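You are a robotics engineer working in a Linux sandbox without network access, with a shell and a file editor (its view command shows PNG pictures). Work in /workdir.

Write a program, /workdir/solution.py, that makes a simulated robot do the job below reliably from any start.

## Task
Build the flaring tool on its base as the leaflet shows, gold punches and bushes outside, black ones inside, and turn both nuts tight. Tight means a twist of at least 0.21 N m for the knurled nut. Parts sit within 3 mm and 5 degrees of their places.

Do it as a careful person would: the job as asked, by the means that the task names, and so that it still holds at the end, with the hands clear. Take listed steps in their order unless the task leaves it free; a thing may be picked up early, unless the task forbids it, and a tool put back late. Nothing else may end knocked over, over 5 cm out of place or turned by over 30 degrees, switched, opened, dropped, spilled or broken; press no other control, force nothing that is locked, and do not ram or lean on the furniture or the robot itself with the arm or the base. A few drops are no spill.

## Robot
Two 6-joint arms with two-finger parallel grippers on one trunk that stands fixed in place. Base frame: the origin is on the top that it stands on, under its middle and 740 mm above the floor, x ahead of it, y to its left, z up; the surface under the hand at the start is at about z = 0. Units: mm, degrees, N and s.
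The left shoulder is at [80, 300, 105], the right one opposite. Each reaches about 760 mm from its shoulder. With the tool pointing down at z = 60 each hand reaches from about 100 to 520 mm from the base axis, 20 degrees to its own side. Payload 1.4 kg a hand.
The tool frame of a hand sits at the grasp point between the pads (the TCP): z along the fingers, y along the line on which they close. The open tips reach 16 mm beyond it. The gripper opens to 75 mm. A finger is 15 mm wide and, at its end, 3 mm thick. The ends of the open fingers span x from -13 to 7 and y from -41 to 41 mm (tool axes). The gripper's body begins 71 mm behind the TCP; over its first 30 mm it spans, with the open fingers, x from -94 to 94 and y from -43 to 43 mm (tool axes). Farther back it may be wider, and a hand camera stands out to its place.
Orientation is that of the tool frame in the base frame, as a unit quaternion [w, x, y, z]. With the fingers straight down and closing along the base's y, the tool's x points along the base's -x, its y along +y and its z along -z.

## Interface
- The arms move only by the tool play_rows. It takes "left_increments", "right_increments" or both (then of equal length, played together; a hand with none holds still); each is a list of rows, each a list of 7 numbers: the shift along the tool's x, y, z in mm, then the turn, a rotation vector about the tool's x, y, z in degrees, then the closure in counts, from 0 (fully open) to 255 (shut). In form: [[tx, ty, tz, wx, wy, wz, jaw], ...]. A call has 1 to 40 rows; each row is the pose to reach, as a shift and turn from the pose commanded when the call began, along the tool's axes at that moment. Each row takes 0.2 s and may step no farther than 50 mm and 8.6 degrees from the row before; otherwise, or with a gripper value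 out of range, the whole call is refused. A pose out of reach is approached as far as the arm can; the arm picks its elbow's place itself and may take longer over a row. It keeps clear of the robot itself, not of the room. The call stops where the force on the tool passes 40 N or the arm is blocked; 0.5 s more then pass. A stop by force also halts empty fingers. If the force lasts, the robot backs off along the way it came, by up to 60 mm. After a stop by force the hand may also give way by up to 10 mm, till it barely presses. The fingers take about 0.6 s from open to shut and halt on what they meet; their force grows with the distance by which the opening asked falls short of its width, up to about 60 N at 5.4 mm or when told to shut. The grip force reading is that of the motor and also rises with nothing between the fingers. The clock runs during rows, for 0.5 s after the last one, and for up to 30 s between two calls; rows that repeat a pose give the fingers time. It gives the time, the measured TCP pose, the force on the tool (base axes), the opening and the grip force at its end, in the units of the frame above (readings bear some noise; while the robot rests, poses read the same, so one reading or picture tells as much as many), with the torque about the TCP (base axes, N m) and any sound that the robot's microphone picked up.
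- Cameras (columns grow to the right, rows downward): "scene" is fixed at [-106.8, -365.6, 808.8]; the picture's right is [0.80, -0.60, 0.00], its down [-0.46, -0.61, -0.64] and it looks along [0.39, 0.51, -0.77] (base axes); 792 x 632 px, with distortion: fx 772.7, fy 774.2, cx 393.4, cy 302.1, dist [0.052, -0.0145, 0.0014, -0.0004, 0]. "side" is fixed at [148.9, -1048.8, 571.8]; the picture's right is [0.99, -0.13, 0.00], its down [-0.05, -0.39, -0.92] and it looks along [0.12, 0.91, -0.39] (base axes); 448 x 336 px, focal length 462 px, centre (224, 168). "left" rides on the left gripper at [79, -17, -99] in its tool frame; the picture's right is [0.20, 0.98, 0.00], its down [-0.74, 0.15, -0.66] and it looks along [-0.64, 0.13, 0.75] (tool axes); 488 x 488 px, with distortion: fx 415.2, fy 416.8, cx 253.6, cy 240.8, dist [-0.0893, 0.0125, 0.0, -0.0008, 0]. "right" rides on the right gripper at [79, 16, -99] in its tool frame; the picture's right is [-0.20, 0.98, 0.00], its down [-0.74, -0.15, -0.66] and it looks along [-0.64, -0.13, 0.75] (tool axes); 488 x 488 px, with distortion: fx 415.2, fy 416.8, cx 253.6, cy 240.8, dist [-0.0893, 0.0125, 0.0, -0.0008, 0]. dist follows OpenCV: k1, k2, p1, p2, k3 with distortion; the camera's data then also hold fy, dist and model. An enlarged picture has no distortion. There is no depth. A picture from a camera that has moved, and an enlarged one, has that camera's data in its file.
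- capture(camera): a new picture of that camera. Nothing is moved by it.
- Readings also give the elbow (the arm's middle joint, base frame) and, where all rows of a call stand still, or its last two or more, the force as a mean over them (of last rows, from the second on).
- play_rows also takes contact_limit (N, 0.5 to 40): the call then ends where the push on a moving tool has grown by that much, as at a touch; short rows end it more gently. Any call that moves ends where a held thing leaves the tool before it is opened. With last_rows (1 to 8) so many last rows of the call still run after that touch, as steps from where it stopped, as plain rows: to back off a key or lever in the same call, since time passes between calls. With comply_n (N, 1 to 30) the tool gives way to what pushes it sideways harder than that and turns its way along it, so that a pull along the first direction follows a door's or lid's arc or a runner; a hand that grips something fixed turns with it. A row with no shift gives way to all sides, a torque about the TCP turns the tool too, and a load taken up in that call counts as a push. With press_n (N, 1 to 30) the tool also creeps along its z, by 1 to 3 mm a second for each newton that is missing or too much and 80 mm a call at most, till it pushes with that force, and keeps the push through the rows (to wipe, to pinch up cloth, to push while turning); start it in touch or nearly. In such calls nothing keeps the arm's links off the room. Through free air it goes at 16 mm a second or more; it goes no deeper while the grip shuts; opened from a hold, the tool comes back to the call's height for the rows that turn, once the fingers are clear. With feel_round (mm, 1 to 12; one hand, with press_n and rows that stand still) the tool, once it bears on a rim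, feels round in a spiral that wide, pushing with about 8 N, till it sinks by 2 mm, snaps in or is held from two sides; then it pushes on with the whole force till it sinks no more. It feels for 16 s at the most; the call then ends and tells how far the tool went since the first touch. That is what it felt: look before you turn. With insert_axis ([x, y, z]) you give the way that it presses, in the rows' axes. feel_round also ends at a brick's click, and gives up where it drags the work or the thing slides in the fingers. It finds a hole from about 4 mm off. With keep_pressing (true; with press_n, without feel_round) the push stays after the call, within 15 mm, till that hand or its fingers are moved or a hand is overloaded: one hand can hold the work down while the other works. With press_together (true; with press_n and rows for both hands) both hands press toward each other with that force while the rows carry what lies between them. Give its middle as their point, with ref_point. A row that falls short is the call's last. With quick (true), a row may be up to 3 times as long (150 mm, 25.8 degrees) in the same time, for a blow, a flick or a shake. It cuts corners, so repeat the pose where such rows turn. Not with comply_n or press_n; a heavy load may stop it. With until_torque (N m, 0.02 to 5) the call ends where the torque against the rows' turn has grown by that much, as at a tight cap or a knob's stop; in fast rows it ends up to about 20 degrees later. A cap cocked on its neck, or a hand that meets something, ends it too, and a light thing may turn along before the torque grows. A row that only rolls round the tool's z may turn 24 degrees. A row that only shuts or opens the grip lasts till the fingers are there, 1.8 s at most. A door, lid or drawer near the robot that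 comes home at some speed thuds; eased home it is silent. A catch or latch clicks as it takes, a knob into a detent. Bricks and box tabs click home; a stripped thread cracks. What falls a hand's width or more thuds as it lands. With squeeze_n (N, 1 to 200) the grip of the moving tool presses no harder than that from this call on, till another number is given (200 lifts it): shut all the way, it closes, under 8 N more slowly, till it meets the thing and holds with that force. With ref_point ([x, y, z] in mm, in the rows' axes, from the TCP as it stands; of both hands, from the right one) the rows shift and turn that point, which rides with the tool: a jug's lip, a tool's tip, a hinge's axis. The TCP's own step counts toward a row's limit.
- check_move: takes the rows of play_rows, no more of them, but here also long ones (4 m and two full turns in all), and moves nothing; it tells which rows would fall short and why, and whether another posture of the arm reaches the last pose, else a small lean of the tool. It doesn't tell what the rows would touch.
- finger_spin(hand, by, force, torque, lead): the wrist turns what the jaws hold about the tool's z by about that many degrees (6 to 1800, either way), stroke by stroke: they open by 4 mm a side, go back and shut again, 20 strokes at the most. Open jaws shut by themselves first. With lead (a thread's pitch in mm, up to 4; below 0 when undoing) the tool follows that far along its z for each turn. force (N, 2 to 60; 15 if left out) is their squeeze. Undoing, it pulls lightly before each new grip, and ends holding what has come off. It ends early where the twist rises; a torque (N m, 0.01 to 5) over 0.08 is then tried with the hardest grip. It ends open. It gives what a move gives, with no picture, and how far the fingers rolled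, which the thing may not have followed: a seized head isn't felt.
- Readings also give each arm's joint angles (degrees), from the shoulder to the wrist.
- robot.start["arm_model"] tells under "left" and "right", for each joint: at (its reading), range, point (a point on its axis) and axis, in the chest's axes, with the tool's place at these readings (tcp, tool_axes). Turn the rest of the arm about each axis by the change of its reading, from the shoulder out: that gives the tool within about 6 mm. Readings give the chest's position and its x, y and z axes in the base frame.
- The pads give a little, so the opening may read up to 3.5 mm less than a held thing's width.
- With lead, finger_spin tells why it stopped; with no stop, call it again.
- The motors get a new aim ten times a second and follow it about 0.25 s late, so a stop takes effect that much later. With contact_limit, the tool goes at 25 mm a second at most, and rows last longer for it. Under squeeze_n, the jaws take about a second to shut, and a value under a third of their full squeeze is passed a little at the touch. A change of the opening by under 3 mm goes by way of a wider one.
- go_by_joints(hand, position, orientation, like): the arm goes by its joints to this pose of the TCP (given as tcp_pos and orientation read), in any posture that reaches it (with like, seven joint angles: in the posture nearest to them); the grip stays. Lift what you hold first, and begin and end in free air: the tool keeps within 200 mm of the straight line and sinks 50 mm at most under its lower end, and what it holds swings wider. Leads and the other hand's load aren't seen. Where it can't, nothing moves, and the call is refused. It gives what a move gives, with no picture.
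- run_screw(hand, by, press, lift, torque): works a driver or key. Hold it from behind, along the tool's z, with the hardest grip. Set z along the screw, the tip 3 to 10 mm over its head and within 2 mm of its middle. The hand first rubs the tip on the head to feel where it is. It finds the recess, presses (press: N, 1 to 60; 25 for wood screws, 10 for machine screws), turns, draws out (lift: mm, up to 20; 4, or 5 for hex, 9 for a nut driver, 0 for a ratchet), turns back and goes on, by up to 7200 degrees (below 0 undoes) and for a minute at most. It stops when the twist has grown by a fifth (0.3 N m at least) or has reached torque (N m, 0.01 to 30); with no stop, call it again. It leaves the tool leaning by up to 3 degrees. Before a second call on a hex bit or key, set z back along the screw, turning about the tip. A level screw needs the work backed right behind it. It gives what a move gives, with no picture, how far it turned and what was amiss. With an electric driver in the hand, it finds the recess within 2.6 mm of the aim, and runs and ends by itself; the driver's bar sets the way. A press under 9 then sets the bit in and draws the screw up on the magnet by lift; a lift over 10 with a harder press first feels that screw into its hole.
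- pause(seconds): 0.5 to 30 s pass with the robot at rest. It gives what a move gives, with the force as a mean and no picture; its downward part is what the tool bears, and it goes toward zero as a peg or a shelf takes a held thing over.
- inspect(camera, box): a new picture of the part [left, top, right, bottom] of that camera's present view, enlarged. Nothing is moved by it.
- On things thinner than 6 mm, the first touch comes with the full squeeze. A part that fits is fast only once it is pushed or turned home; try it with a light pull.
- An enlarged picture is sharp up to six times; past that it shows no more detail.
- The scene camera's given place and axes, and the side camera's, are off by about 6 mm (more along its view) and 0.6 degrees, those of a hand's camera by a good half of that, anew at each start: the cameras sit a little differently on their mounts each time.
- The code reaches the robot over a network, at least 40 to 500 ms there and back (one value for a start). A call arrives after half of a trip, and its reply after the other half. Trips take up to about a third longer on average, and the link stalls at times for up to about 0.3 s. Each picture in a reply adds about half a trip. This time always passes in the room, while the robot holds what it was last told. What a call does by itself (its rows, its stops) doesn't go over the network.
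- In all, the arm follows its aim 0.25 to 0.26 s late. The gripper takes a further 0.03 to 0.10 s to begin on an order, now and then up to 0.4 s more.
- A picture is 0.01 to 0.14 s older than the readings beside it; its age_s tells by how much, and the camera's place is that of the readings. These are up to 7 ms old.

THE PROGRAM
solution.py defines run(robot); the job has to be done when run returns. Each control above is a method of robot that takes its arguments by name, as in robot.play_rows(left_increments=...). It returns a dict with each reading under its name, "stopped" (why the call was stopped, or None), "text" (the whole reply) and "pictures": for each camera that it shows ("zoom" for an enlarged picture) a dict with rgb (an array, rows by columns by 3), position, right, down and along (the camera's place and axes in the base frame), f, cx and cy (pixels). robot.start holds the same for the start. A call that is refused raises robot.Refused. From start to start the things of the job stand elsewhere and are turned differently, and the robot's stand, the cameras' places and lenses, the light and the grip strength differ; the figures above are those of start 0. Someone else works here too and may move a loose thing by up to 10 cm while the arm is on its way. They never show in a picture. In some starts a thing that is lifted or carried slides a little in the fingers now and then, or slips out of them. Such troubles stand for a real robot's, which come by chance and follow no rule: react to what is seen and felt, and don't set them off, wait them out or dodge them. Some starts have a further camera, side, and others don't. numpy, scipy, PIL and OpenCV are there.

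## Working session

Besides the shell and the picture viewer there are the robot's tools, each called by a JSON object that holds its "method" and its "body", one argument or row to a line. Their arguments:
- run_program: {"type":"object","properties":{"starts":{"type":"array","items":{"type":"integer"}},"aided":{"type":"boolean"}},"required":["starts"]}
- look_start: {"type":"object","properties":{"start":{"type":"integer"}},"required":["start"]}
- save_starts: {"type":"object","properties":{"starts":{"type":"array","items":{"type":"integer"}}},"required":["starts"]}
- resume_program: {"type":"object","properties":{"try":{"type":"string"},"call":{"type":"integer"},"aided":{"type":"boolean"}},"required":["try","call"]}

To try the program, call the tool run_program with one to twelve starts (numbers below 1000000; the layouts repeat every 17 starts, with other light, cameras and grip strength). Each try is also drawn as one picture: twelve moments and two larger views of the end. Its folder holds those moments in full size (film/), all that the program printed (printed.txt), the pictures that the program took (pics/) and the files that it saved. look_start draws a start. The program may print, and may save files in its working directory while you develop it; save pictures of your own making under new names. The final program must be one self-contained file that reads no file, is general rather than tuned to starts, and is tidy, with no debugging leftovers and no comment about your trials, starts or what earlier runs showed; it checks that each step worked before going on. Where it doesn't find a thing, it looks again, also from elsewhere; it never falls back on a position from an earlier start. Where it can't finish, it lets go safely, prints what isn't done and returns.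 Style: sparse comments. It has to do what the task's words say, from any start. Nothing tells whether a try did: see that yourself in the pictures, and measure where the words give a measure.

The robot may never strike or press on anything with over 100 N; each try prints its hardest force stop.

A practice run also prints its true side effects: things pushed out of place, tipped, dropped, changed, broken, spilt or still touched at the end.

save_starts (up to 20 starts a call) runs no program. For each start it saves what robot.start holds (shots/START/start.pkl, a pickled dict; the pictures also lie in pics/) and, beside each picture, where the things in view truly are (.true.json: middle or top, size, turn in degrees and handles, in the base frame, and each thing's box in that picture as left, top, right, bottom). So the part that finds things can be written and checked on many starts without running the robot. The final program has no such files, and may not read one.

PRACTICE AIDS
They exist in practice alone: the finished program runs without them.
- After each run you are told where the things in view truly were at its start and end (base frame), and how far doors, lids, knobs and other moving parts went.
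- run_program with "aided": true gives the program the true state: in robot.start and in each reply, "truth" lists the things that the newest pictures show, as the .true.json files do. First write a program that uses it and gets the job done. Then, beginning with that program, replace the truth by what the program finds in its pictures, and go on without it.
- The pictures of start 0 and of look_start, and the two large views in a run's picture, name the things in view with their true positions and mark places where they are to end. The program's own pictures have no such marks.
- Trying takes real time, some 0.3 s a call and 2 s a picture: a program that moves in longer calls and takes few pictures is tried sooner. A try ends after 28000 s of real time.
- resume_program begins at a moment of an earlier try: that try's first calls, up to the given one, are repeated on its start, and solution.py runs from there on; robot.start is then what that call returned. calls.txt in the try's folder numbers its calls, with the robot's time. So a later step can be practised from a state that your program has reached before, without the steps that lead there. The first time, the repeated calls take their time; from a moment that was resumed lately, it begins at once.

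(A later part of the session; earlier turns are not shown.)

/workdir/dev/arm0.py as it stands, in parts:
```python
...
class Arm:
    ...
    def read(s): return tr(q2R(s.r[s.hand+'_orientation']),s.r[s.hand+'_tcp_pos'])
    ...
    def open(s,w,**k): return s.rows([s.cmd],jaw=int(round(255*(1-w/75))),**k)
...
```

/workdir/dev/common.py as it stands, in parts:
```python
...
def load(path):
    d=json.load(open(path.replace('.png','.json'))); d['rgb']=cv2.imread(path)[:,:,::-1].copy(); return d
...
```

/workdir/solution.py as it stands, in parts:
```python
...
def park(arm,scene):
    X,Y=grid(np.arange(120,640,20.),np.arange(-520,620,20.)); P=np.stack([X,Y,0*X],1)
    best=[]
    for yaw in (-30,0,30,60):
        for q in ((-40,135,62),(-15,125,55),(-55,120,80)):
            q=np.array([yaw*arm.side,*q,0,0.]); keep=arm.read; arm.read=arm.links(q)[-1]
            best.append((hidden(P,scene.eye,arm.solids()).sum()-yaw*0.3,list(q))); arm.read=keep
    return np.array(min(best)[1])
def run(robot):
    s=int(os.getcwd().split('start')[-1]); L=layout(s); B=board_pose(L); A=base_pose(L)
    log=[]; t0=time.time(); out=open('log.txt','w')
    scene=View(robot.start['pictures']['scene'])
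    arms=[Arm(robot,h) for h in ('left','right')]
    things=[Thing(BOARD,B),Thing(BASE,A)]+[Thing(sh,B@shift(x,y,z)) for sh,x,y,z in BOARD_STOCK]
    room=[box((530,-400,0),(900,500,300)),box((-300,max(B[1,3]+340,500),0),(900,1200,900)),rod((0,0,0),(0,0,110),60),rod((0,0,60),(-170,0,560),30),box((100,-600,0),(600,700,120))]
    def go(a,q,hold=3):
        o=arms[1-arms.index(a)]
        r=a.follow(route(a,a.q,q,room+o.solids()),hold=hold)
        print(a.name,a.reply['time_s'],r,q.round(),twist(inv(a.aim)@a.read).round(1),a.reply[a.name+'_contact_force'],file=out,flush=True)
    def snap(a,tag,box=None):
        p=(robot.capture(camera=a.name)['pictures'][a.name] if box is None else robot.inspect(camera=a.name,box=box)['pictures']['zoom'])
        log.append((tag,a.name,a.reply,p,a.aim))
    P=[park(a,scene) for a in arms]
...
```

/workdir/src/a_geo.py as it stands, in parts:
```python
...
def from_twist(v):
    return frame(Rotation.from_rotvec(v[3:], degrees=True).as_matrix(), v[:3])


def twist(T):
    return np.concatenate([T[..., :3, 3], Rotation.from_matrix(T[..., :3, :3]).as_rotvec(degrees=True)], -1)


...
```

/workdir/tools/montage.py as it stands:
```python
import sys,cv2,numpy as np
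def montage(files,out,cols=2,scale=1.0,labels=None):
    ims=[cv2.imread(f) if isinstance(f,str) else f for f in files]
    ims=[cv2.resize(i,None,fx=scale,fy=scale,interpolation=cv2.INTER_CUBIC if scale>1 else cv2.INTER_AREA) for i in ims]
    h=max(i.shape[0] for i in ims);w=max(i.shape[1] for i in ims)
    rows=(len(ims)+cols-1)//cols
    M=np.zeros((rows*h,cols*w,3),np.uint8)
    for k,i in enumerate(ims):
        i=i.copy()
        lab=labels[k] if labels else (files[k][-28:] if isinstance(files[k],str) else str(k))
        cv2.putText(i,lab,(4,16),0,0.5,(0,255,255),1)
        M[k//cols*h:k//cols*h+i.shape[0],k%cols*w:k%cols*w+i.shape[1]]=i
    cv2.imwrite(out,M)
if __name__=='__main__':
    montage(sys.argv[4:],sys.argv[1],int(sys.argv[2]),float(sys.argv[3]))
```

{"method": "run_program", "body": {
  "starts": [1]
}}

```text
start 1: the program crashed; ended at 0 s after 0 calls; force stops 0; side effects: none; picture: runs/012_start1/film.png
truly, at the start (base frame, mm): tool base middle [467.0, -111.0, 58.0], turned -120.0 degrees; die plate middle [336.0, -173.0, 7.0], turned 95.0 degrees; punch plate middle [165.0, -409.0, 13.0], turned -106.0 degrees; backing plate middle [393.0, -467.0, 26.0], turned -112.0 degrees; gold die bush middle [317.0, 208.0, 34.0], turned -90.0 degrees; gold punch middle [224.0, 9.0, 5.0], turned 161.0 degrees; black die bush middle [317.0, 104.0, 34.0], turned -90.0 degrees; black punch middle [192.0, 135.0, 5.0], turned 92.0 degrees; black die bush middle [317.0, 52.0, 34.0], turned -90.0 degrees; black punch middle [134.0, -6.0, 5.0], turned 150.0 degrees; gold die bush middle [317.0, 156.0, 34.0], turned -90.0 degrees; gold punch middle [493.0, 312.0, 5.0], turned 143.0 degrees; dowel pin middle [267.0, 268.0, 20.0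], turned 91.0 degrees; brass collar middle [421.0, 156.0, 40.0], turned -90.0 degrees; die spring middle [473.0, 156.0, 54.0], turned -90.0 degrees; dowel pin middle [263.0, 59.0, 20.0], turned -21.0 degrees
truly, at the end (base frame, mm): tool base middle [467.0, -111.0, 58.0], turned -120.0 degrees; die plate middle [336.0, -173.0, 7.0], turned 95.0 degrees; punch plate middle [165.0, -409.0, 13.0], turned -106.0 degrees; backing plate middle [393.0, -467.0, 26.0], turned -112.0 degrees; gold die bush middle [317.0, 208.0, 34.0], turned -90.0 degrees; gold punch middle [224.0, 9.0, 5.0], turned 161.0 degrees; black die bush middle [317.0, 104.0, 34.0], turned -90.0 degrees; black punch middle [192.0, 135.0, 5.0], turned 92.0 degrees; black die bush middle [317.0, 52.0, 34.0], turned -90.0 degrees; black punch middle [134.0, -6.0, 5.0], turned 150.0 degrees; gold die bush middle [317.0, 156.0, 34.0], turned -90.0 degrees; gold punch middle [493.0, 312.0, 5.0], turned 143.0 degrees; dowel pin middle [267.0, 268.0, 20.0], turned 91.0 degrees; brass collar middle [421.0, 156.0, 40.0], turned -90.0 degrees; die spring middle [473.0, 156.0, 54.0], turned -90.0 degrees; dowel pin middle [263.0, 59.0, 20.0], turned -21.0 degrees
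Traceback (most recent call last):
  File "solution.py", line 27, in run
    for a,q in zip(arms,P): go(a,q,1)
                            ~~^^^^^^^
  File "solution.py", line 21, in go
    r=a.follow(route(a,a.q,q,room+o.solids()),hold=hold)
               ~~~~~^^^^^^^^^^^^^^^^^^^^^^^^^
  File "/workdir/src/e_paths.py", line 48, in route
    raise Trouble("no free path for the %s arm" % arm.name)
d_arm.Trouble: no free path for the left arm
```

```bash
cd /workdir; cat > dev/mock.py <<'E'
from truth import *
import copy
class Mock:
    class Refused(Exception): pass
    def __init__(s,n):
        s.start=pickle.load(open(f'/workdir/shots/{n%17}/start.pkl','rb')); s.r={k:v for k,v in s.start.items() if k!='pictures'}
        s.arms={h:Arm(s,h) for h in ('left','right')}; s.T={h:a.read for h,a in s.arms.items()}; s.calls=0
    def play_rows(s,left_increments=None,right_increments=None,**k):
        s.r=dict(s.r); s.calls+=1
        for h,rows in (('left',left_increments),('right',right_increments)):
            if rows:
                assert len(rows)<=40
                T=[np.eye(4)]+[from_twist(r[:6]) for r in rows]
                for a,b in zip(T,T[1:]):
                    d=twist(inv(a)@b); assert norm(d[:3])<50 and norm(d[3:])<8.6,d
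                s.T[h]=s.T[h]@T[-1]; x,y,z,w=Rotation.from_matrix(s.T[h][:3,:3]).as_quat()
                s.r[h+'_tcp_pos']=list(s.T[h][:3,3]); s.r[h+'_orientation']=[w,x,y,z]; s.r[h+'_width']=75*(1-rows[-1][6]/255)
                s.r['time_s']+=0.2*len(rows)+0.7
        return s.r
    def capture(s,camera):
        p=dict(s.start['pictures'][camera])
        if camera in s.T:
            C=s.T[camera]@s.arms[camera].given_mount; p.update(right=C[:3,0],down=C[:3,1],along=C[:3,2],position=C[:3,3])
        return {'pictures':{camera:p}}
    def inspect(s,camera,box): return {'pictures':{'zoom':s.capture(camera)['pictures'][camera]}}
E
sed -i 's/box((100,-600,0),(600,700,120))\]/box((100,-600,0),(600,700,85))]+solids_of(things)/' solution.py
cat > /tmp/t.py <<'E'
import sys,os; sys.path[:0]=['/workdir','/workdir/dev']
from mock import *
import solution
for s in map(int,sys.argv[1:]):
    os.makedirs(f'/tmp/m_start{s}',exist_ok=True); os.chdir(f'/tmp/m_start{s}'); solution.run(Mock(s)); L=open('log.txt').read().split('\n'); print(s,L[-3:],sum('noview' in l for l in L))
E
python /tmp/t.py 1; cat /tmp/m_start1/log.txt | cut -c1-80;  python /tmp/t.py 0 2 3 4 5 6 7 8 9 10 11 12 13 14 15 16 | cut -c1-30,130-
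```

```text
1 ['right 91.0 None [-60. -55. 120.  80.   0.   0.] [-0. -0.  0. -0. -0. -0.] [-1.0, 0.0, -0.1]', '0.9667141437530518', ''] 0
left 5.1000000000000005 None [ 60. -55. 120.  80.   0.   0.] [-0.  0. -0. -0. -0
right 8.200000000000001 None [-60. -55. 120.  80.   0.   0.] [-0. -0.  0. -0. -0
left 11.900000000000002 None [  2.  -4. 113.  57.  39. -71.] [ 0.  0.  0. -0. -0
left 19.800000000000004 None [-51.  18.  82.  83. -33. 109.] [-0.  0.  0.  0.  0
left 25.900000000000006 None [-47.  45.  37.  77.  -0. -45.] [ 0.  0.  0. -0. -0
left 29.000000000000007 None [-43.   6.  92.  70. -18. -99.] [ 0.  0.  0.  0. -0
left 33.50000000000001 None [-10.  11.  87.  79.  21.  36.] [ 0. -0.  0. -0.  0.
left 37.800000000000004 None [-65.  48.  43.  76. -40.  68.] [-0. -0.  0.  0.  0
left 40.900000000000006 None [-27. -25. 128.  44.  -4. 113.] [-0. -0.  0. -0. -0
left 44.2 None [-49.  -6. 110.  61. -27.  29.] [-0. -0.  0. -0. -0.  0.] [-0.8, 
left 48.900000000000006 None [ 60. -55. 120.  80.   0.   0.] [ 0.  0.  0.  0. -0
right 52.400000000000006 None [ 12.   7.  96.  56. -22.  47.] [ 0.  0. -0. -0. -
right 58.900000000000006 None [  37.  -12.  125.   30.   21. -113.] [-0. -0. -0.
right 61.800000000000004 None [ 52.  28.  76.  78.  41. -46.] [ 0.  0. -0.  0.  
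right 67.9 None [ 39.  31.  60.  81.  20. 111.] [ 0. -0. -0. -0. -0. -0.] [-1.0,
right 75.2 None [ 15.  24.  67.  80. -13. -59.] [-0.  0. -0.  0.  0. -0.] [-1.0,
right 78.5 None [  30.   10.   88.   63.   10. -109.] [-0. -0. -0.  0.  0. -0.] 
right 84.2 None [ 19.  28.  61.  83. -12.  34.] [ 0.  0. -0.  0. -0. -0.] [-1.0,
right 87.5 None [ 32.   1. 103.  47.   8. 105.] [ 0. -0. -0. -0. -0. -0.] [-1.0,
right 91.0 None [-60. -55. 120.  80.   0.   0.] [-0. -0.  0. -0. -0. -0.] [-1.0,
0.9667141437530518
0 ['right 76.8 None [  0. -55.
2 ['right 88.4 None [-60. -55.
3 ['right 90.00000000000003 No62', ''] 0
4 ['right 86.6 None [-60. -15.
5 ['right 81.0 None [ 30. -55.
6 ['right 79.60000000000001 No', ''] 0
7 ['right 83.39999999999999 No', ''] 0
8 ['right 86.8 None [ 30. -55.
9 ['right 85.39999999999998 No', ''] 0
10 ['right 88.80000000000001 N73', ''] 0
11 ['right 74.8 None [-60. -15
12 ['right 79.60000000000001 N3', ''] 0
13 ['right 77.60000000000002 N49', ''] 0
14 ['right 85.60000000000002 N896', ''] 0
15 ['right 80.40000000000002 N7', ''] 0
16 ['right 83.79999999999998 N59', ''] 0
```

```bash
cd /workdir; sed -i 's/for yaw in (-30,0,30,60)/for yaw in (-25,0,25,50)/; s/((-40,135,62),(-15,125,55),(-55,120,80))/((-35,130,66),(-15,125,55),(-35,110,80))/' solution.py; python /tmp/t.py 1 4 | cut -c1-100
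```

```text
1 ['right 90.19999999999999 None [-50. -35. 130.  66.   0.   0.] [-0.  0.  0. -0. -0. -0.] [-1.0, 0.
4 ['right 86.60000000000001 None [-50. -15. 125.  55.   0.   0.] [-0.  0. -0.  0. -0.  0.] [-0.2, 0.
```

{"method": "run_program", "body": {
  "starts": [1]
}}

```text
start 1: the program ran to its end; ended at 94 s after 48 calls; force stops 0; side effects: none; picture: runs/013_start1/film.png
truly, at the start (base frame, mm): tool base middle [467.0, -111.0, 58.0], turned -120.0 degrees; die plate middle [336.0, -173.0, 7.0], turned 95.0 degrees; punch plate middle [165.0, -409.0, 13.0], turned -106.0 degrees; backing plate middle [393.0, -467.0, 26.0], turned -112.0 degrees; gold die bush middle [317.0, 208.0, 34.0], turned -90.0 degrees; gold punch middle [224.0, 9.0, 5.0], turned 161.0 degrees; black die bush middle [317.0, 104.0, 34.0], turned -90.0 degrees; black punch middle [192.0, 135.0, 5.0], turned 92.0 degrees; black die bush middle [317.0, 52.0, 34.0], turned -90.0 degrees; black punch middle [134.0, -6.0, 5.0], turned 150.0 degrees; gold die bush middle [317.0, 156.0, 34.0], turned -90.0 degrees; gold punch middle [493.0, 312.0, 5.0], turned 143.0 degrees; dowel pin middle [267.0, 268.0, 20.0], turned 91.0 degrees; brass collar middle [421.0, 156.0, 40.0], turned -90.0 degrees; die spring middle [473.0, 156.0, 54.0], turned -90.0 degrees; dowel pin middle [263.0, 59.0, 20.0], turned -21.0 degrees
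truly, at the end (base frame, mm): tool base middle [467.0, -111.0, 58.0], turned -120.0 degrees; die plate middle [336.0, -173.0, 7.0], turned 95.0 degrees; punch plate middle [165.0, -409.0, 13.0], turned -106.0 degrees; backing plate middle [393.0, -467.0, 26.0], turned -112.0 degrees; gold die bush middle [317.0, 208.0, 34.0], turned -90.0 degrees; gold punch middle [224.0, 9.0, 5.0], turned 161.0 degrees; black die bush middle [317.0, 104.0, 34.0], turned -90.0 degrees; black punch middle [192.0, 135.0, 5.0], turned 92.0 degrees; black die bush middle [317.0, 52.0, 34.0], turned -90.0 degrees; black punch middle [134.0, -6.0, 5.0], turned 150.0 degrees; gold die bush middle [317.0, 156.0, 34.0], turned -90.0 degrees; gold punch middle [493.0, 312.0, 5.0], turned 143.0 degrees; dowel pin middle [267.0, 268.0, 20.0], turned 91.0 degrees; brass collar middle [421.0, 156.0, 40.0], turned -90.0 degrees; die spring middle [473.0, 156.0, 54.0], turned -90.0 degrees; dowel pin middle [263.0, 59.0, 20.0], turned -21.0 degrees
```

```bash
cd /workdir; cat runs/013_start1/log.txt
```

```text
left 5.1 None [ 50. -35. 110.  80.   0.   0.] [ 2.7 -1.8 -1.1  0.2  0.2  0.5] [-2.3, -0.1, -3.1]
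right 7.7 None [-50. -35. 130.  66.   0.   0.] [ 0.5  2.8 -0.2  0.1  0.  -0.3] [1.1, -0.8, 1.7]
left 12.6 None [ -7.  -0. 102.  66.  28. -25.] [ 0.7  1.1 -0.2 -0.4 -0.2 -0.2] [-0.2, 0.2, 1.6]
left 19.3 None [-51.  18.  82.  83. -33. 109.] [-1.9 -0.7  1.2 -0.  -0.3 -0.4] [0.7, -2.3, 1.2]
left 26.9 None [ -60.   45.   43.   71.  -26. -111.] [-1.3 -0.5 -1.2  0.2 -0.1  0.1] [-2.8, 5.9, -2.1]
left 29.8 None [-43.   6.  92.  70. -18. -99.] [ 0.9  1.5  1.2 -0.2 -0.2 -0.1] [1.7, -3.3, 1.5]
left 36.5 None [-27. -25. 128.  44.  -4. 113.] [-0.6 -1.9 -0.   0.6  0.2 -0.2] [0.2, -1.3, 0.2]
left 39.5 None [-59.  43.  45.  75. -25.  35.] [-1.3 -2.   2.   0.2 -0.5  0.5] [-5.0, 8.7, -3.2]
left 42.1 None [-52.   6.  98.  71. -30.   9.] [-1.9 -2.1  2.1  0.4  0.1  0.5] [2.2, -2.9, 0.6]
left 45.1 None [-13.  13.  83.  81.  15.  76.] [ 1.   1.8  0.5 -0.4  0.4 -0.2] [-4.6, 0.7, -1.9]
left 50.9 None [ 50. -35. 110.  80.   0.   0.] [-1.4  0.4 -0.2  0.2 -0.4  0.5] [2.3, 0.2, 1.1]
right 54.4 None [ 12.   7.  96.  56. -22.  47.] [ 0.8 -2.5  0.3  0.3  0.  -0.5] [-3.8, 0.1, -1.2]
right 61.1 None [  37.  -12.  125.   30.   21. -113.] [ 0.  -1.6  1.1  0.3 -0.3 -0. ] [-1.9, -1.6, -2.0]
right 64.1 None [ 52.  28.  76.  78.  41. -46.] [-1.3  0.5  0.1  0.1 -0.4 -0.3] [-2.1, -3.1, 0.1]
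right 70.3 None [ 39.  31.  60.  81.  20. 111.] [-1.3 -1.3  2.4  0.1 -0.2 -0.8] [3.8, 4.2, 1.9]
right 77.6 None [ 15.  24.  67.  80. -13. -59.] [-0.2  0.9  0.9  0.2  0.4  0.2] [-5.4, 0.0, -2.5]
right 81.0 None [  30.   10.   88.   63.   10. -109.] [-0.6  0.7  1.9 -0.4 -0.2  0.1] [2.5, 2.2, 1.0]
right 86.8 None [ 19.  28.  61.  83. -12.  34.] [-0.6 -1.6  0.4 -0.  -0.3 -0.3] [-5.1, -0.9, -2.9]
right 90.2 None [ 32.   1. 103.  47.   8. 105.] [ 0.6 -1.4  0.8  0.4  0.  -0.5] [4.2, 1.2, 1.1]
right 93.6 None [-50. -35. 130.  66.   0.   0.] [-3.  -0.5 -1.7  0.4 -0.5  0.3] [1.7, -0.3, 1.1]
53.149364709854126
```

{"method": "run_program", "body": {
  "starts": [3,4,9,13,14,15]
}}

```text
start 3: the program ran to its end; ended at 86 s after 48 calls; force stops 0; side effects: none; picture: runs/014_start3/film.png
truly, at the start (base frame, mm): tool base middle [436.0, 155.0, 58.0], turned 75.0 degrees; die plate middle [190.0, -168.0, 7.0], turned -171.0 degrees; punch plate middle [178.0, 71.0, 7.0], turned 25.0 degrees; backing plate middle [459.0, -186.0, 26.0], turned -95.0 degrees; gold die bush middle [267.0, 508.0, 34.0], turned -90.0 degrees; gold punch middle [370.0, 288.0, 5.0], turned -93.0 degrees; black die bush middle [267.0, 404.0, 34.0], turned -90.0 degrees; black punch middle [282.0, 187.0, 5.0], turned -38.0 degrees; black die bush middle [267.0, 352.0, 34.0], turned -90.0 degrees; black punch middle [233.0, 175.0, 5.0], turned -166.0 degrees; gold die bush middle [267.0, 456.0, 34.0], turned -90.0 degrees; gold punch middle [484.0, 525.0, 5.0], turned -152.0 degrees; dowel pin middle [188.0, 420.0, 20.0], turned -2.0 degrees; brass collar middle [371.0, 456.0, 40.0], turned -90.0 degrees; die spring middle [423.0, 456.0, 54.0], turned -90.0 degrees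; dowel pin middle [241.0, 271.0, 20.0], turned 165.0 degrees
truly, at the end (base frame, mm): tool base middle [436.0, 155.0, 58.0], turned 75.0 degrees; die plate middle [190.0, -168.0, 7.0], turned -171.0 degrees; punch plate middle [178.0, 71.0, 7.0], turned 25.0 degrees; backing plate middle [459.0, -186.0, 26.0], turned -95.0 degrees; gold die bush middle [267.0, 508.0, 34.0], turned -90.0 degrees; gold punch middle [370.0, 288.0, 5.0], turned -93.0 degrees; black die bush middle [267.0, 404.0, 34.0], turned -90.0 degrees; black punch middle [282.0, 187.0, 5.0], turned -38.0 degrees; black die bush middle [267.0, 352.0, 34.0], turned -90.0 degrees; black punch middle [233.0, 175.0, 5.0], turned -166.0 degrees; gold die bush middle [267.0, 456.0, 34.0], turned -90.0 degrees; gold punch middle [484.0, 525.0, 5.0], turned -152.0 degrees; dowel pin middle [188.0, 420.0, 20.0], turned -2.0 degrees; brass collar middle [371.0, 456.0, 40.0], turned -90.0 degrees; die spring middle [423.0, 456.0, 54.0], turned -90.0 degrees; dowel pin middle [241.0, 271.0, 20.0], turned 165.0 degrees

start 4: the program ran to its end; ended at 103 s after 48 calls; force stops 0; side effects: none; picture: runs/014_start4/film.png
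truly, at the start (base frame, mm): tool base middle [433.0, -166.0, 58.0], turned -2.0 degrees; die plate middle [189.0, -256.0, 13.0], turned -140.0 degrees; punch plate middle [278.0, -426.0, 19.0], turned 178.0 degrees; backing plate middle [414.0, -377.0, 26.0], turned -94.0 degrees; gold die bush middle [240.0, 212.0, 34.0], turned -88.0 degrees; gold punch middle [484.0, 43.0, 5.0], turned -179.0 degrees; black die bush middle [245.0, 108.0, 34.0], turned -88.0 degrees; black punch middle [486.0, -9.0, 5.0], turned 40.0 degrees; black die bush middle [247.0, 56.0, 34.0], turned -88.0 degrees; black punch middle [360.0, 355.0, 5.0], turned 56.0 degrees; gold die bush middle [243.0, 160.0, 34.0], turned -88.0 degrees; gold punch middle [444.0, -61.0, 5.0], turned -14.0 degrees; dowel pin middle [264.0, 330.0, 20.0], turned -19.0 degrees; brass collar middle [346.0, 164.0, 40.0], turned -88.0 degrees; die spring middle [398.0, 166.0, 54.0], turned -88.0 degrees; dowel pin middle [394.0, -2.0, 20.0], turned -59.0 degrees
truly, at the end (base frame, mm): tool base middle [433.0, -166.0, 58.0], turned -2.0 degrees; die plate middle [189.0, -256.0, 13.0], turned -140.0 degrees; punch plate middle [278.0, -426.0, 19.0], turned 178.0 degrees; backing plate middle [414.0, -377.0, 26.0], turned -94.0 degrees; gold die bush middle [240.0, 212.0, 34.0], turned -88.0 degrees; gold punch middle [484.0, 43.0, 5.0], turned -179.0 degrees; black die bush middle [245.0, 108.0, 34.0], turned -88.0 degrees; black punch middle [486.0, -9.0, 5.0], turned 40.0 degrees; black die bush middle [247.0, 56.0, 34.0], turned -88.0 degrees; black punch middle [360.0, 355.0, 5.0], turned 56.0 degrees; gold die bush middle [243.0, 160.0, 34.0], turned -88.0 degrees; gold punch middle [444.0,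 -61.0, 5.0], turned -14.0 degrees; dowel pin middle [264.0, 330.0, 20.0], turned -19.0 degrees; brass collar middle [346.0, 164.0, 40.0], turned -88.0 degrees; die spring middle [398.0, 166.0, 54.0], turned -88.0 degrees; dowel pin middle [394.0, -2.0, 20.0], turned -59.0 degrees

start 9: the program ran to its end; ended at 82 s after 48 calls; force stops 0; side effects: none; picture: runs/014_start9/film.png
truly, at the start (base frame, mm): tool base middle [387.0, 209.0, 58.0], turned -87.0 degrees; die plate middle [240.0, 70.0, 7.0], turned -97.0 degrees; punch plate middle [230.0, -228.0, 16.0], turned 134.0 degrees; backing plate middle [458.0, -185.0, 26.0], turned -90.0 degrees; gold die bush middle [267.0, 508.0, 34.0], turned -90.0 degrees; gold punch middle [380.0, 606.0, 5.0], turned 34.0 degrees; black die bush middle [267.0, 404.0, 34.0], turned -90.0 degrees; black punch middle [263.0, 321.0, 25.0], turned 47.0 degrees; black die bush middle [267.0, 352.0, 34.0], turned -90.0 degrees; black punch middle [279.0, 265.0, 5.0], turned 118.0 degrees; gold die bush middle [267.0, 456.0, 34.0], turned -90.0 degrees; gold punch middle [204.0, 305.0, 5.0], turned -44.0 degrees; dowel pin middle [301.0, 548.0, 20.0], turned -93.0 degrees; brass collar middle [371.0, 456.0, 40.0], turned -90.0 degrees; die spring middle [423.0, 456.0, 54.0], turned -90.0 degrees; dowel pin middle [497.0, 274.0, 20.0], turned -27.0 degrees
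truly, at the end (base frame, mm): tool base middle [387.0, 209.0, 58.0], turned -87.0 degrees; die plate middle [240.0, 70.0, 7.0], turned -97.0 degrees; punch plate middle [230.0, -228.0, 16.0], turned 134.0 degrees; backing plate middle [458.0, -185.0, 26.0], turned -90.0 degrees; gold die bush middle [267.0, 508.0, 34.0], turned -90.0 degrees; gold punch middle [380.0, 606.0, 5.0], turned 34.0 degrees; black die bush middle [267.0, 404.0, 34.0], turned -90.0 degrees; black punch middle [263.0, 321.0, 25.0], turned 47.0 degrees; black die bush middle [267.0, 352.0, 34.0], turned -90.0 degrees; black punch middle [279.0, 265.0, 5.0], turned 118.0 degrees; gold die bush middle [267.0, 456.0, 34.0], turned -90.0 degrees; gold punch middle [204.0, 305.0, 5.0], turned -44.0 degrees; dowel pin middle [301.0, 548.0, 20.0], turned -93.0 degrees; brass collar middle [371.0, 456.0, 40.0], turned -90.0 degrees; die spring middle [423.0, 456.0, 54.0], turned -90.0 degrees; dowel pin middle [497.0, 274.0, 20.0], turned -27.0 degrees

start 13: the program ran to its end; ended at 93 s after 48 calls; force stops 0; side effects: none; picture: runs/014_start13/film.png
truly, at the start (base frame, mm): tool base middle [514.0, -134.0, 58.0], turned -87.0 degrees; die plate middle [316.0, -498.0, 15.0], turned 129.0 degrees; punch plate middle [339.0, -180.0, 7.0], turned 28.0 degrees; backing plate middle [558.0, -479.0, 26.0], turned -100.0 degrees; gold die bush middle [317.0, 258.0, 34.0], turned -90.0 degrees; gold punch middle [210.0, 157.0, 5.0], turned -78.0 degrees; black die bush middle [317.0, 154.0, 34.0], turned -90.0 degrees; black punch middle [362.0, 5.0, 5.0], turned 87.0 degrees; black die bush middle [317.0, 102.0, 34.0], turned -90.0 degrees; black punch middle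 [506.0, 43.0, 5.0], turned 115.0 degrees; gold die bush middle [317.0, 206.0, 34.0], turned -90.0 degrees; gold punch middle [218.0, 339.0, 5.0], turned -34.0 degrees; dowel pin middle [406.0, 64.0, 20.0], turned -176.0 degrees; brass collar middle [421.0, 206.0, 40.0], turned -90.0 degrees; die spring middle [473.0, 206.0, 54.0], turned -90.0 degrees; dowel pin middle [523.0, 305.0, 20.0], turned -65.0 degrees
truly, at the end (base frame, mm): tool base middle [514.0, -134.0, 58.0], turned -87.0 degrees; die plate middle [316.0, -498.0, 15.0], turned 129.0 degrees; punch plate middle [339.0, -180.0, 7.0], turned 28.0 degrees; backing plate middle [558.0, -479.0, 26.0], turned -100.0 degrees; gold die bush middle [317.0, 258.0, 34.0], turned -90.0 degrees; gold punch middle [210.0, 157.0, 5.0], turned -78.0 degrees; black die bush middle [317.0, 154.0, 34.0], turned -90.0 degrees; black punch middle [362.0, 5.0, 5.0], turned 87.0 degrees; black die bush middle [317.0, 102.0, 34.0], turned -90.0 degrees; black punch middle [506.0, 43.0, 5.0], turned 115.0 degrees; gold die bush middle [317.0, 206.0, 34.0], turned -90.0 degrees; gold punch middle [218.0, 339.0, 5.0], turned -34.0 degrees; dowel pin middle [406.0, 64.0, 20.0], turned -176.0 degrees; brass collar middle [421.0, 206.0, 40.0], turned -90.0 degrees; die spring middle [473.0, 206.0, 54.0], turned -90.0 degrees; dowel pin middle [523.0, 305.0, 20.0], turned -65.0 degrees

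start 14: the program ran to its end; ended at 103 s after 48 calls; force stops 0; side effects: none; picture: runs/014_start14/film.png
truly, at the start (base frame, mm): tool base middle [225.0, 53.0, 58.0], turned -147.0 degrees; die plate middle [214.0, -181.0, 7.0], turned -62.0 degrees; punch plate middle [419.0, -324.0, 29.0], turned -111.0 degrees; backing plate middle [499.0, -354.0, 26.0], turned -111.0 degrees; gold die bush middle [304.0, 355.0, 34.0], turned -92.0 degrees; gold punch middle [376.0, 500.0, 5.0], turned 79.0 degrees; black die bush middle [301.0, 252.0, 34.0], turned -92.0 degrees; black punch middle [444.0, 408.0, 5.0], turned 103.0 degrees; black die bush middle [299.0, 200.0, 34.0], turned -92.0 degrees; black punch middle [629.0, 355.0, 5.0], turned -19.0 degrees; gold die bush middle [302.0, 304.0, 34.0], turned -92.0 degrees; gold punch middle [566.0, 336.0, 5.0], turned 16.0 degrees; dowel pin middle [303.0, 412.0, 20.0], turned -33.0 degrees; brass collar middle [406.0, 300.0, 40.0], turned -92.0 degrees; die spring middle [458.0, 298.0, 54.0], turned -92.0 degrees; dowel pin middle [376.0, 436.0, 20.0], turned -156.0 degrees
truly, at the end (base frame, mm): tool base middle [225.0, 53.0, 58.0], turned -147.0 degrees; die plate middle [214.0, -181.0, 7.0], turned -62.0 degrees; punch plate middle [419.0, -324.0, 29.0], turned -111.0 degrees; backing plate middle [499.0, -354.0, 26.0], turned -111.0 degrees; gold die bush middle [304.0, 355.0, 34.0], turned -92.0 degrees; gold punch middle [376.0, 500.0, 5.0], turned 79.0 degrees; black die bush middle [301.0, 252.0, 34.0], turned -92.0 degrees; black punch middle [444.0, 408.0, 5.0], turned 103.0 degrees; black die bush middle [299.0, 200.0, 34.0], turned -92.0 degrees; black punch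 middle [629.0, 355.0, 5.0], turned -19.0 degrees; gold die bush middle [302.0, 304.0, 34.0], turned -92.0 degrees; gold punch middle [566.0, 336.0, 5.0], turned 16.0 degrees; dowel pin middle [303.0, 412.0, 20.0], turned -33.0 degrees; brass collar middle [406.0, 300.0, 40.0], turned -92.0 degrees; die spring middle [458.0, 298.0, 54.0], turned -92.0 degrees; dowel pin middle [376.0, 436.0, 20.0], turned -156.0 degrees

start 15: the program ran to its end; ended at 89 s after 48 calls; force stops 0; side effects: none; picture: runs/014_start15/film.png
truly, at the start (base frame, mm): tool base middle [455.0, 166.0, 58.0], turned -85.0 degrees; die plate middle [160.0, -89.0, 7.0], turned 106.0 degrees; punch plate middle [271.0, 93.0, 7.0], turned 133.0 degrees; backing plate middle [519.0, -176.0, 26.0], turned -84.0 degrees; gold die bush middle [168.0, 400.0, 34.0], turned -95.0 degrees; gold punch middle [421.0, 528.0, 5.0], turned 46.0 degrees; black die bush middle [158.0, 297.0, 34.0], turned -95.0 degrees; black punch middle [285.0, 486.0, 5.0], turned -151.0 degrees; black die bush middle [153.0, 245.0, 34.0], turned -95.0 degrees; gold die bush middle [163.0, 349.0, 34.0], turned -95.0 degrees; gold punch middle [538.0, 493.0, 5.0], turned -125.0 degrees; dowel pin middle [172.0, 529.0, 20.0], turned -107.0 degrees; brass collar middle [266.0, 339.0, 40.0], turned -95.0 degrees; die spring middle [318.0, 334.0, 54.0], turned -95.0 degrees; dowel pin middle [305.0, 556.0, 20.0], turned 131.0 degrees; brass collar middle [262.0, 287.0, 40.0], turned -95.0 degrees
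truly, at the end (base frame, mm): tool base middle [455.0, 166.0, 58.0], turned -85.0 degrees; die plate middle [160.0, -89.0, 7.0], turned 106.0 degrees; punch plate middle [271.0, 93.0, 7.0], turned 133.0 degrees; backing plate middle [519.0, -176.0, 26.0], turned -84.0 degrees; gold die bush middle [168.0, 400.0, 34.0], turned -95.0 degrees; gold punch middle [421.0, 528.0, 5.0], turned 46.0 degrees; black die bush middle [158.0, 297.0, 34.0], turned -95.0 degrees; black punch middle [285.0, 486.0, 5.0], turned -151.0 degrees; black die bush middle [153.0, 245.0, 34.0], turned -95.0 degrees; gold die bush middle [163.0, 349.0, 34.0], turned -95.0 degrees; gold punch middle [538.0, 493.0, 5.0], turned -125.0 degrees; dowel pin middle [172.0, 529.0, 20.0], turned -107.0 degrees; brass collar middle [266.0, 339.0, 40.0], turned -95.0 degrees; die spring middle [318.0, 334.0, 54.0], turned -95.0 degrees; dowel pin middle [305.0, 556.0, 20.0], turned 131.0 degrees; brass collar middle [262.0, 287.0, 40.0], turned -95.0 degrees
```

```bash
cd /workdir; ls runs; for d in runs/014*; do tail -1 $d/log.txt; done
```

```text
002_start1
003_start10
004_start10
005_start10
006_start10
007_start10
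008_start10
009_start10
010_start10
011_start0
011_start1
011_start2
011_start3
011_start4
011_start5
011_start6
011_start7
011_start8
012_start1
013_start1
014_start13
014_start14
014_start15
014_start3
014_start4
014_start9
59.525362730026245
68.20643830299377
60.10295271873474
60.20868921279907
68.22965025901794
59.826831102371216
```

```bash
cd /workdir
python - <<'E'
import sys; sys.path[:0]=['dev','tools']
from truth import *
from montage import montage
ims=[pickle.load(open(f,'rb'))[1][0][3]['rgb'][:,:,::-1] for f in sorted(glob.glob('runs/014*/log.pkl'))]
montage(ims,'viz/m1.png',3,0.66)
st,L=pickle.load(open('runs/014_start9/log.pkl','rb'))
montage([l[3]['rgb'][:,:,::-1] for l in L if l[0] in('cal','tips')][:12],'viz/m2.png',4,0.8)
E
```

```text
(no output)
```

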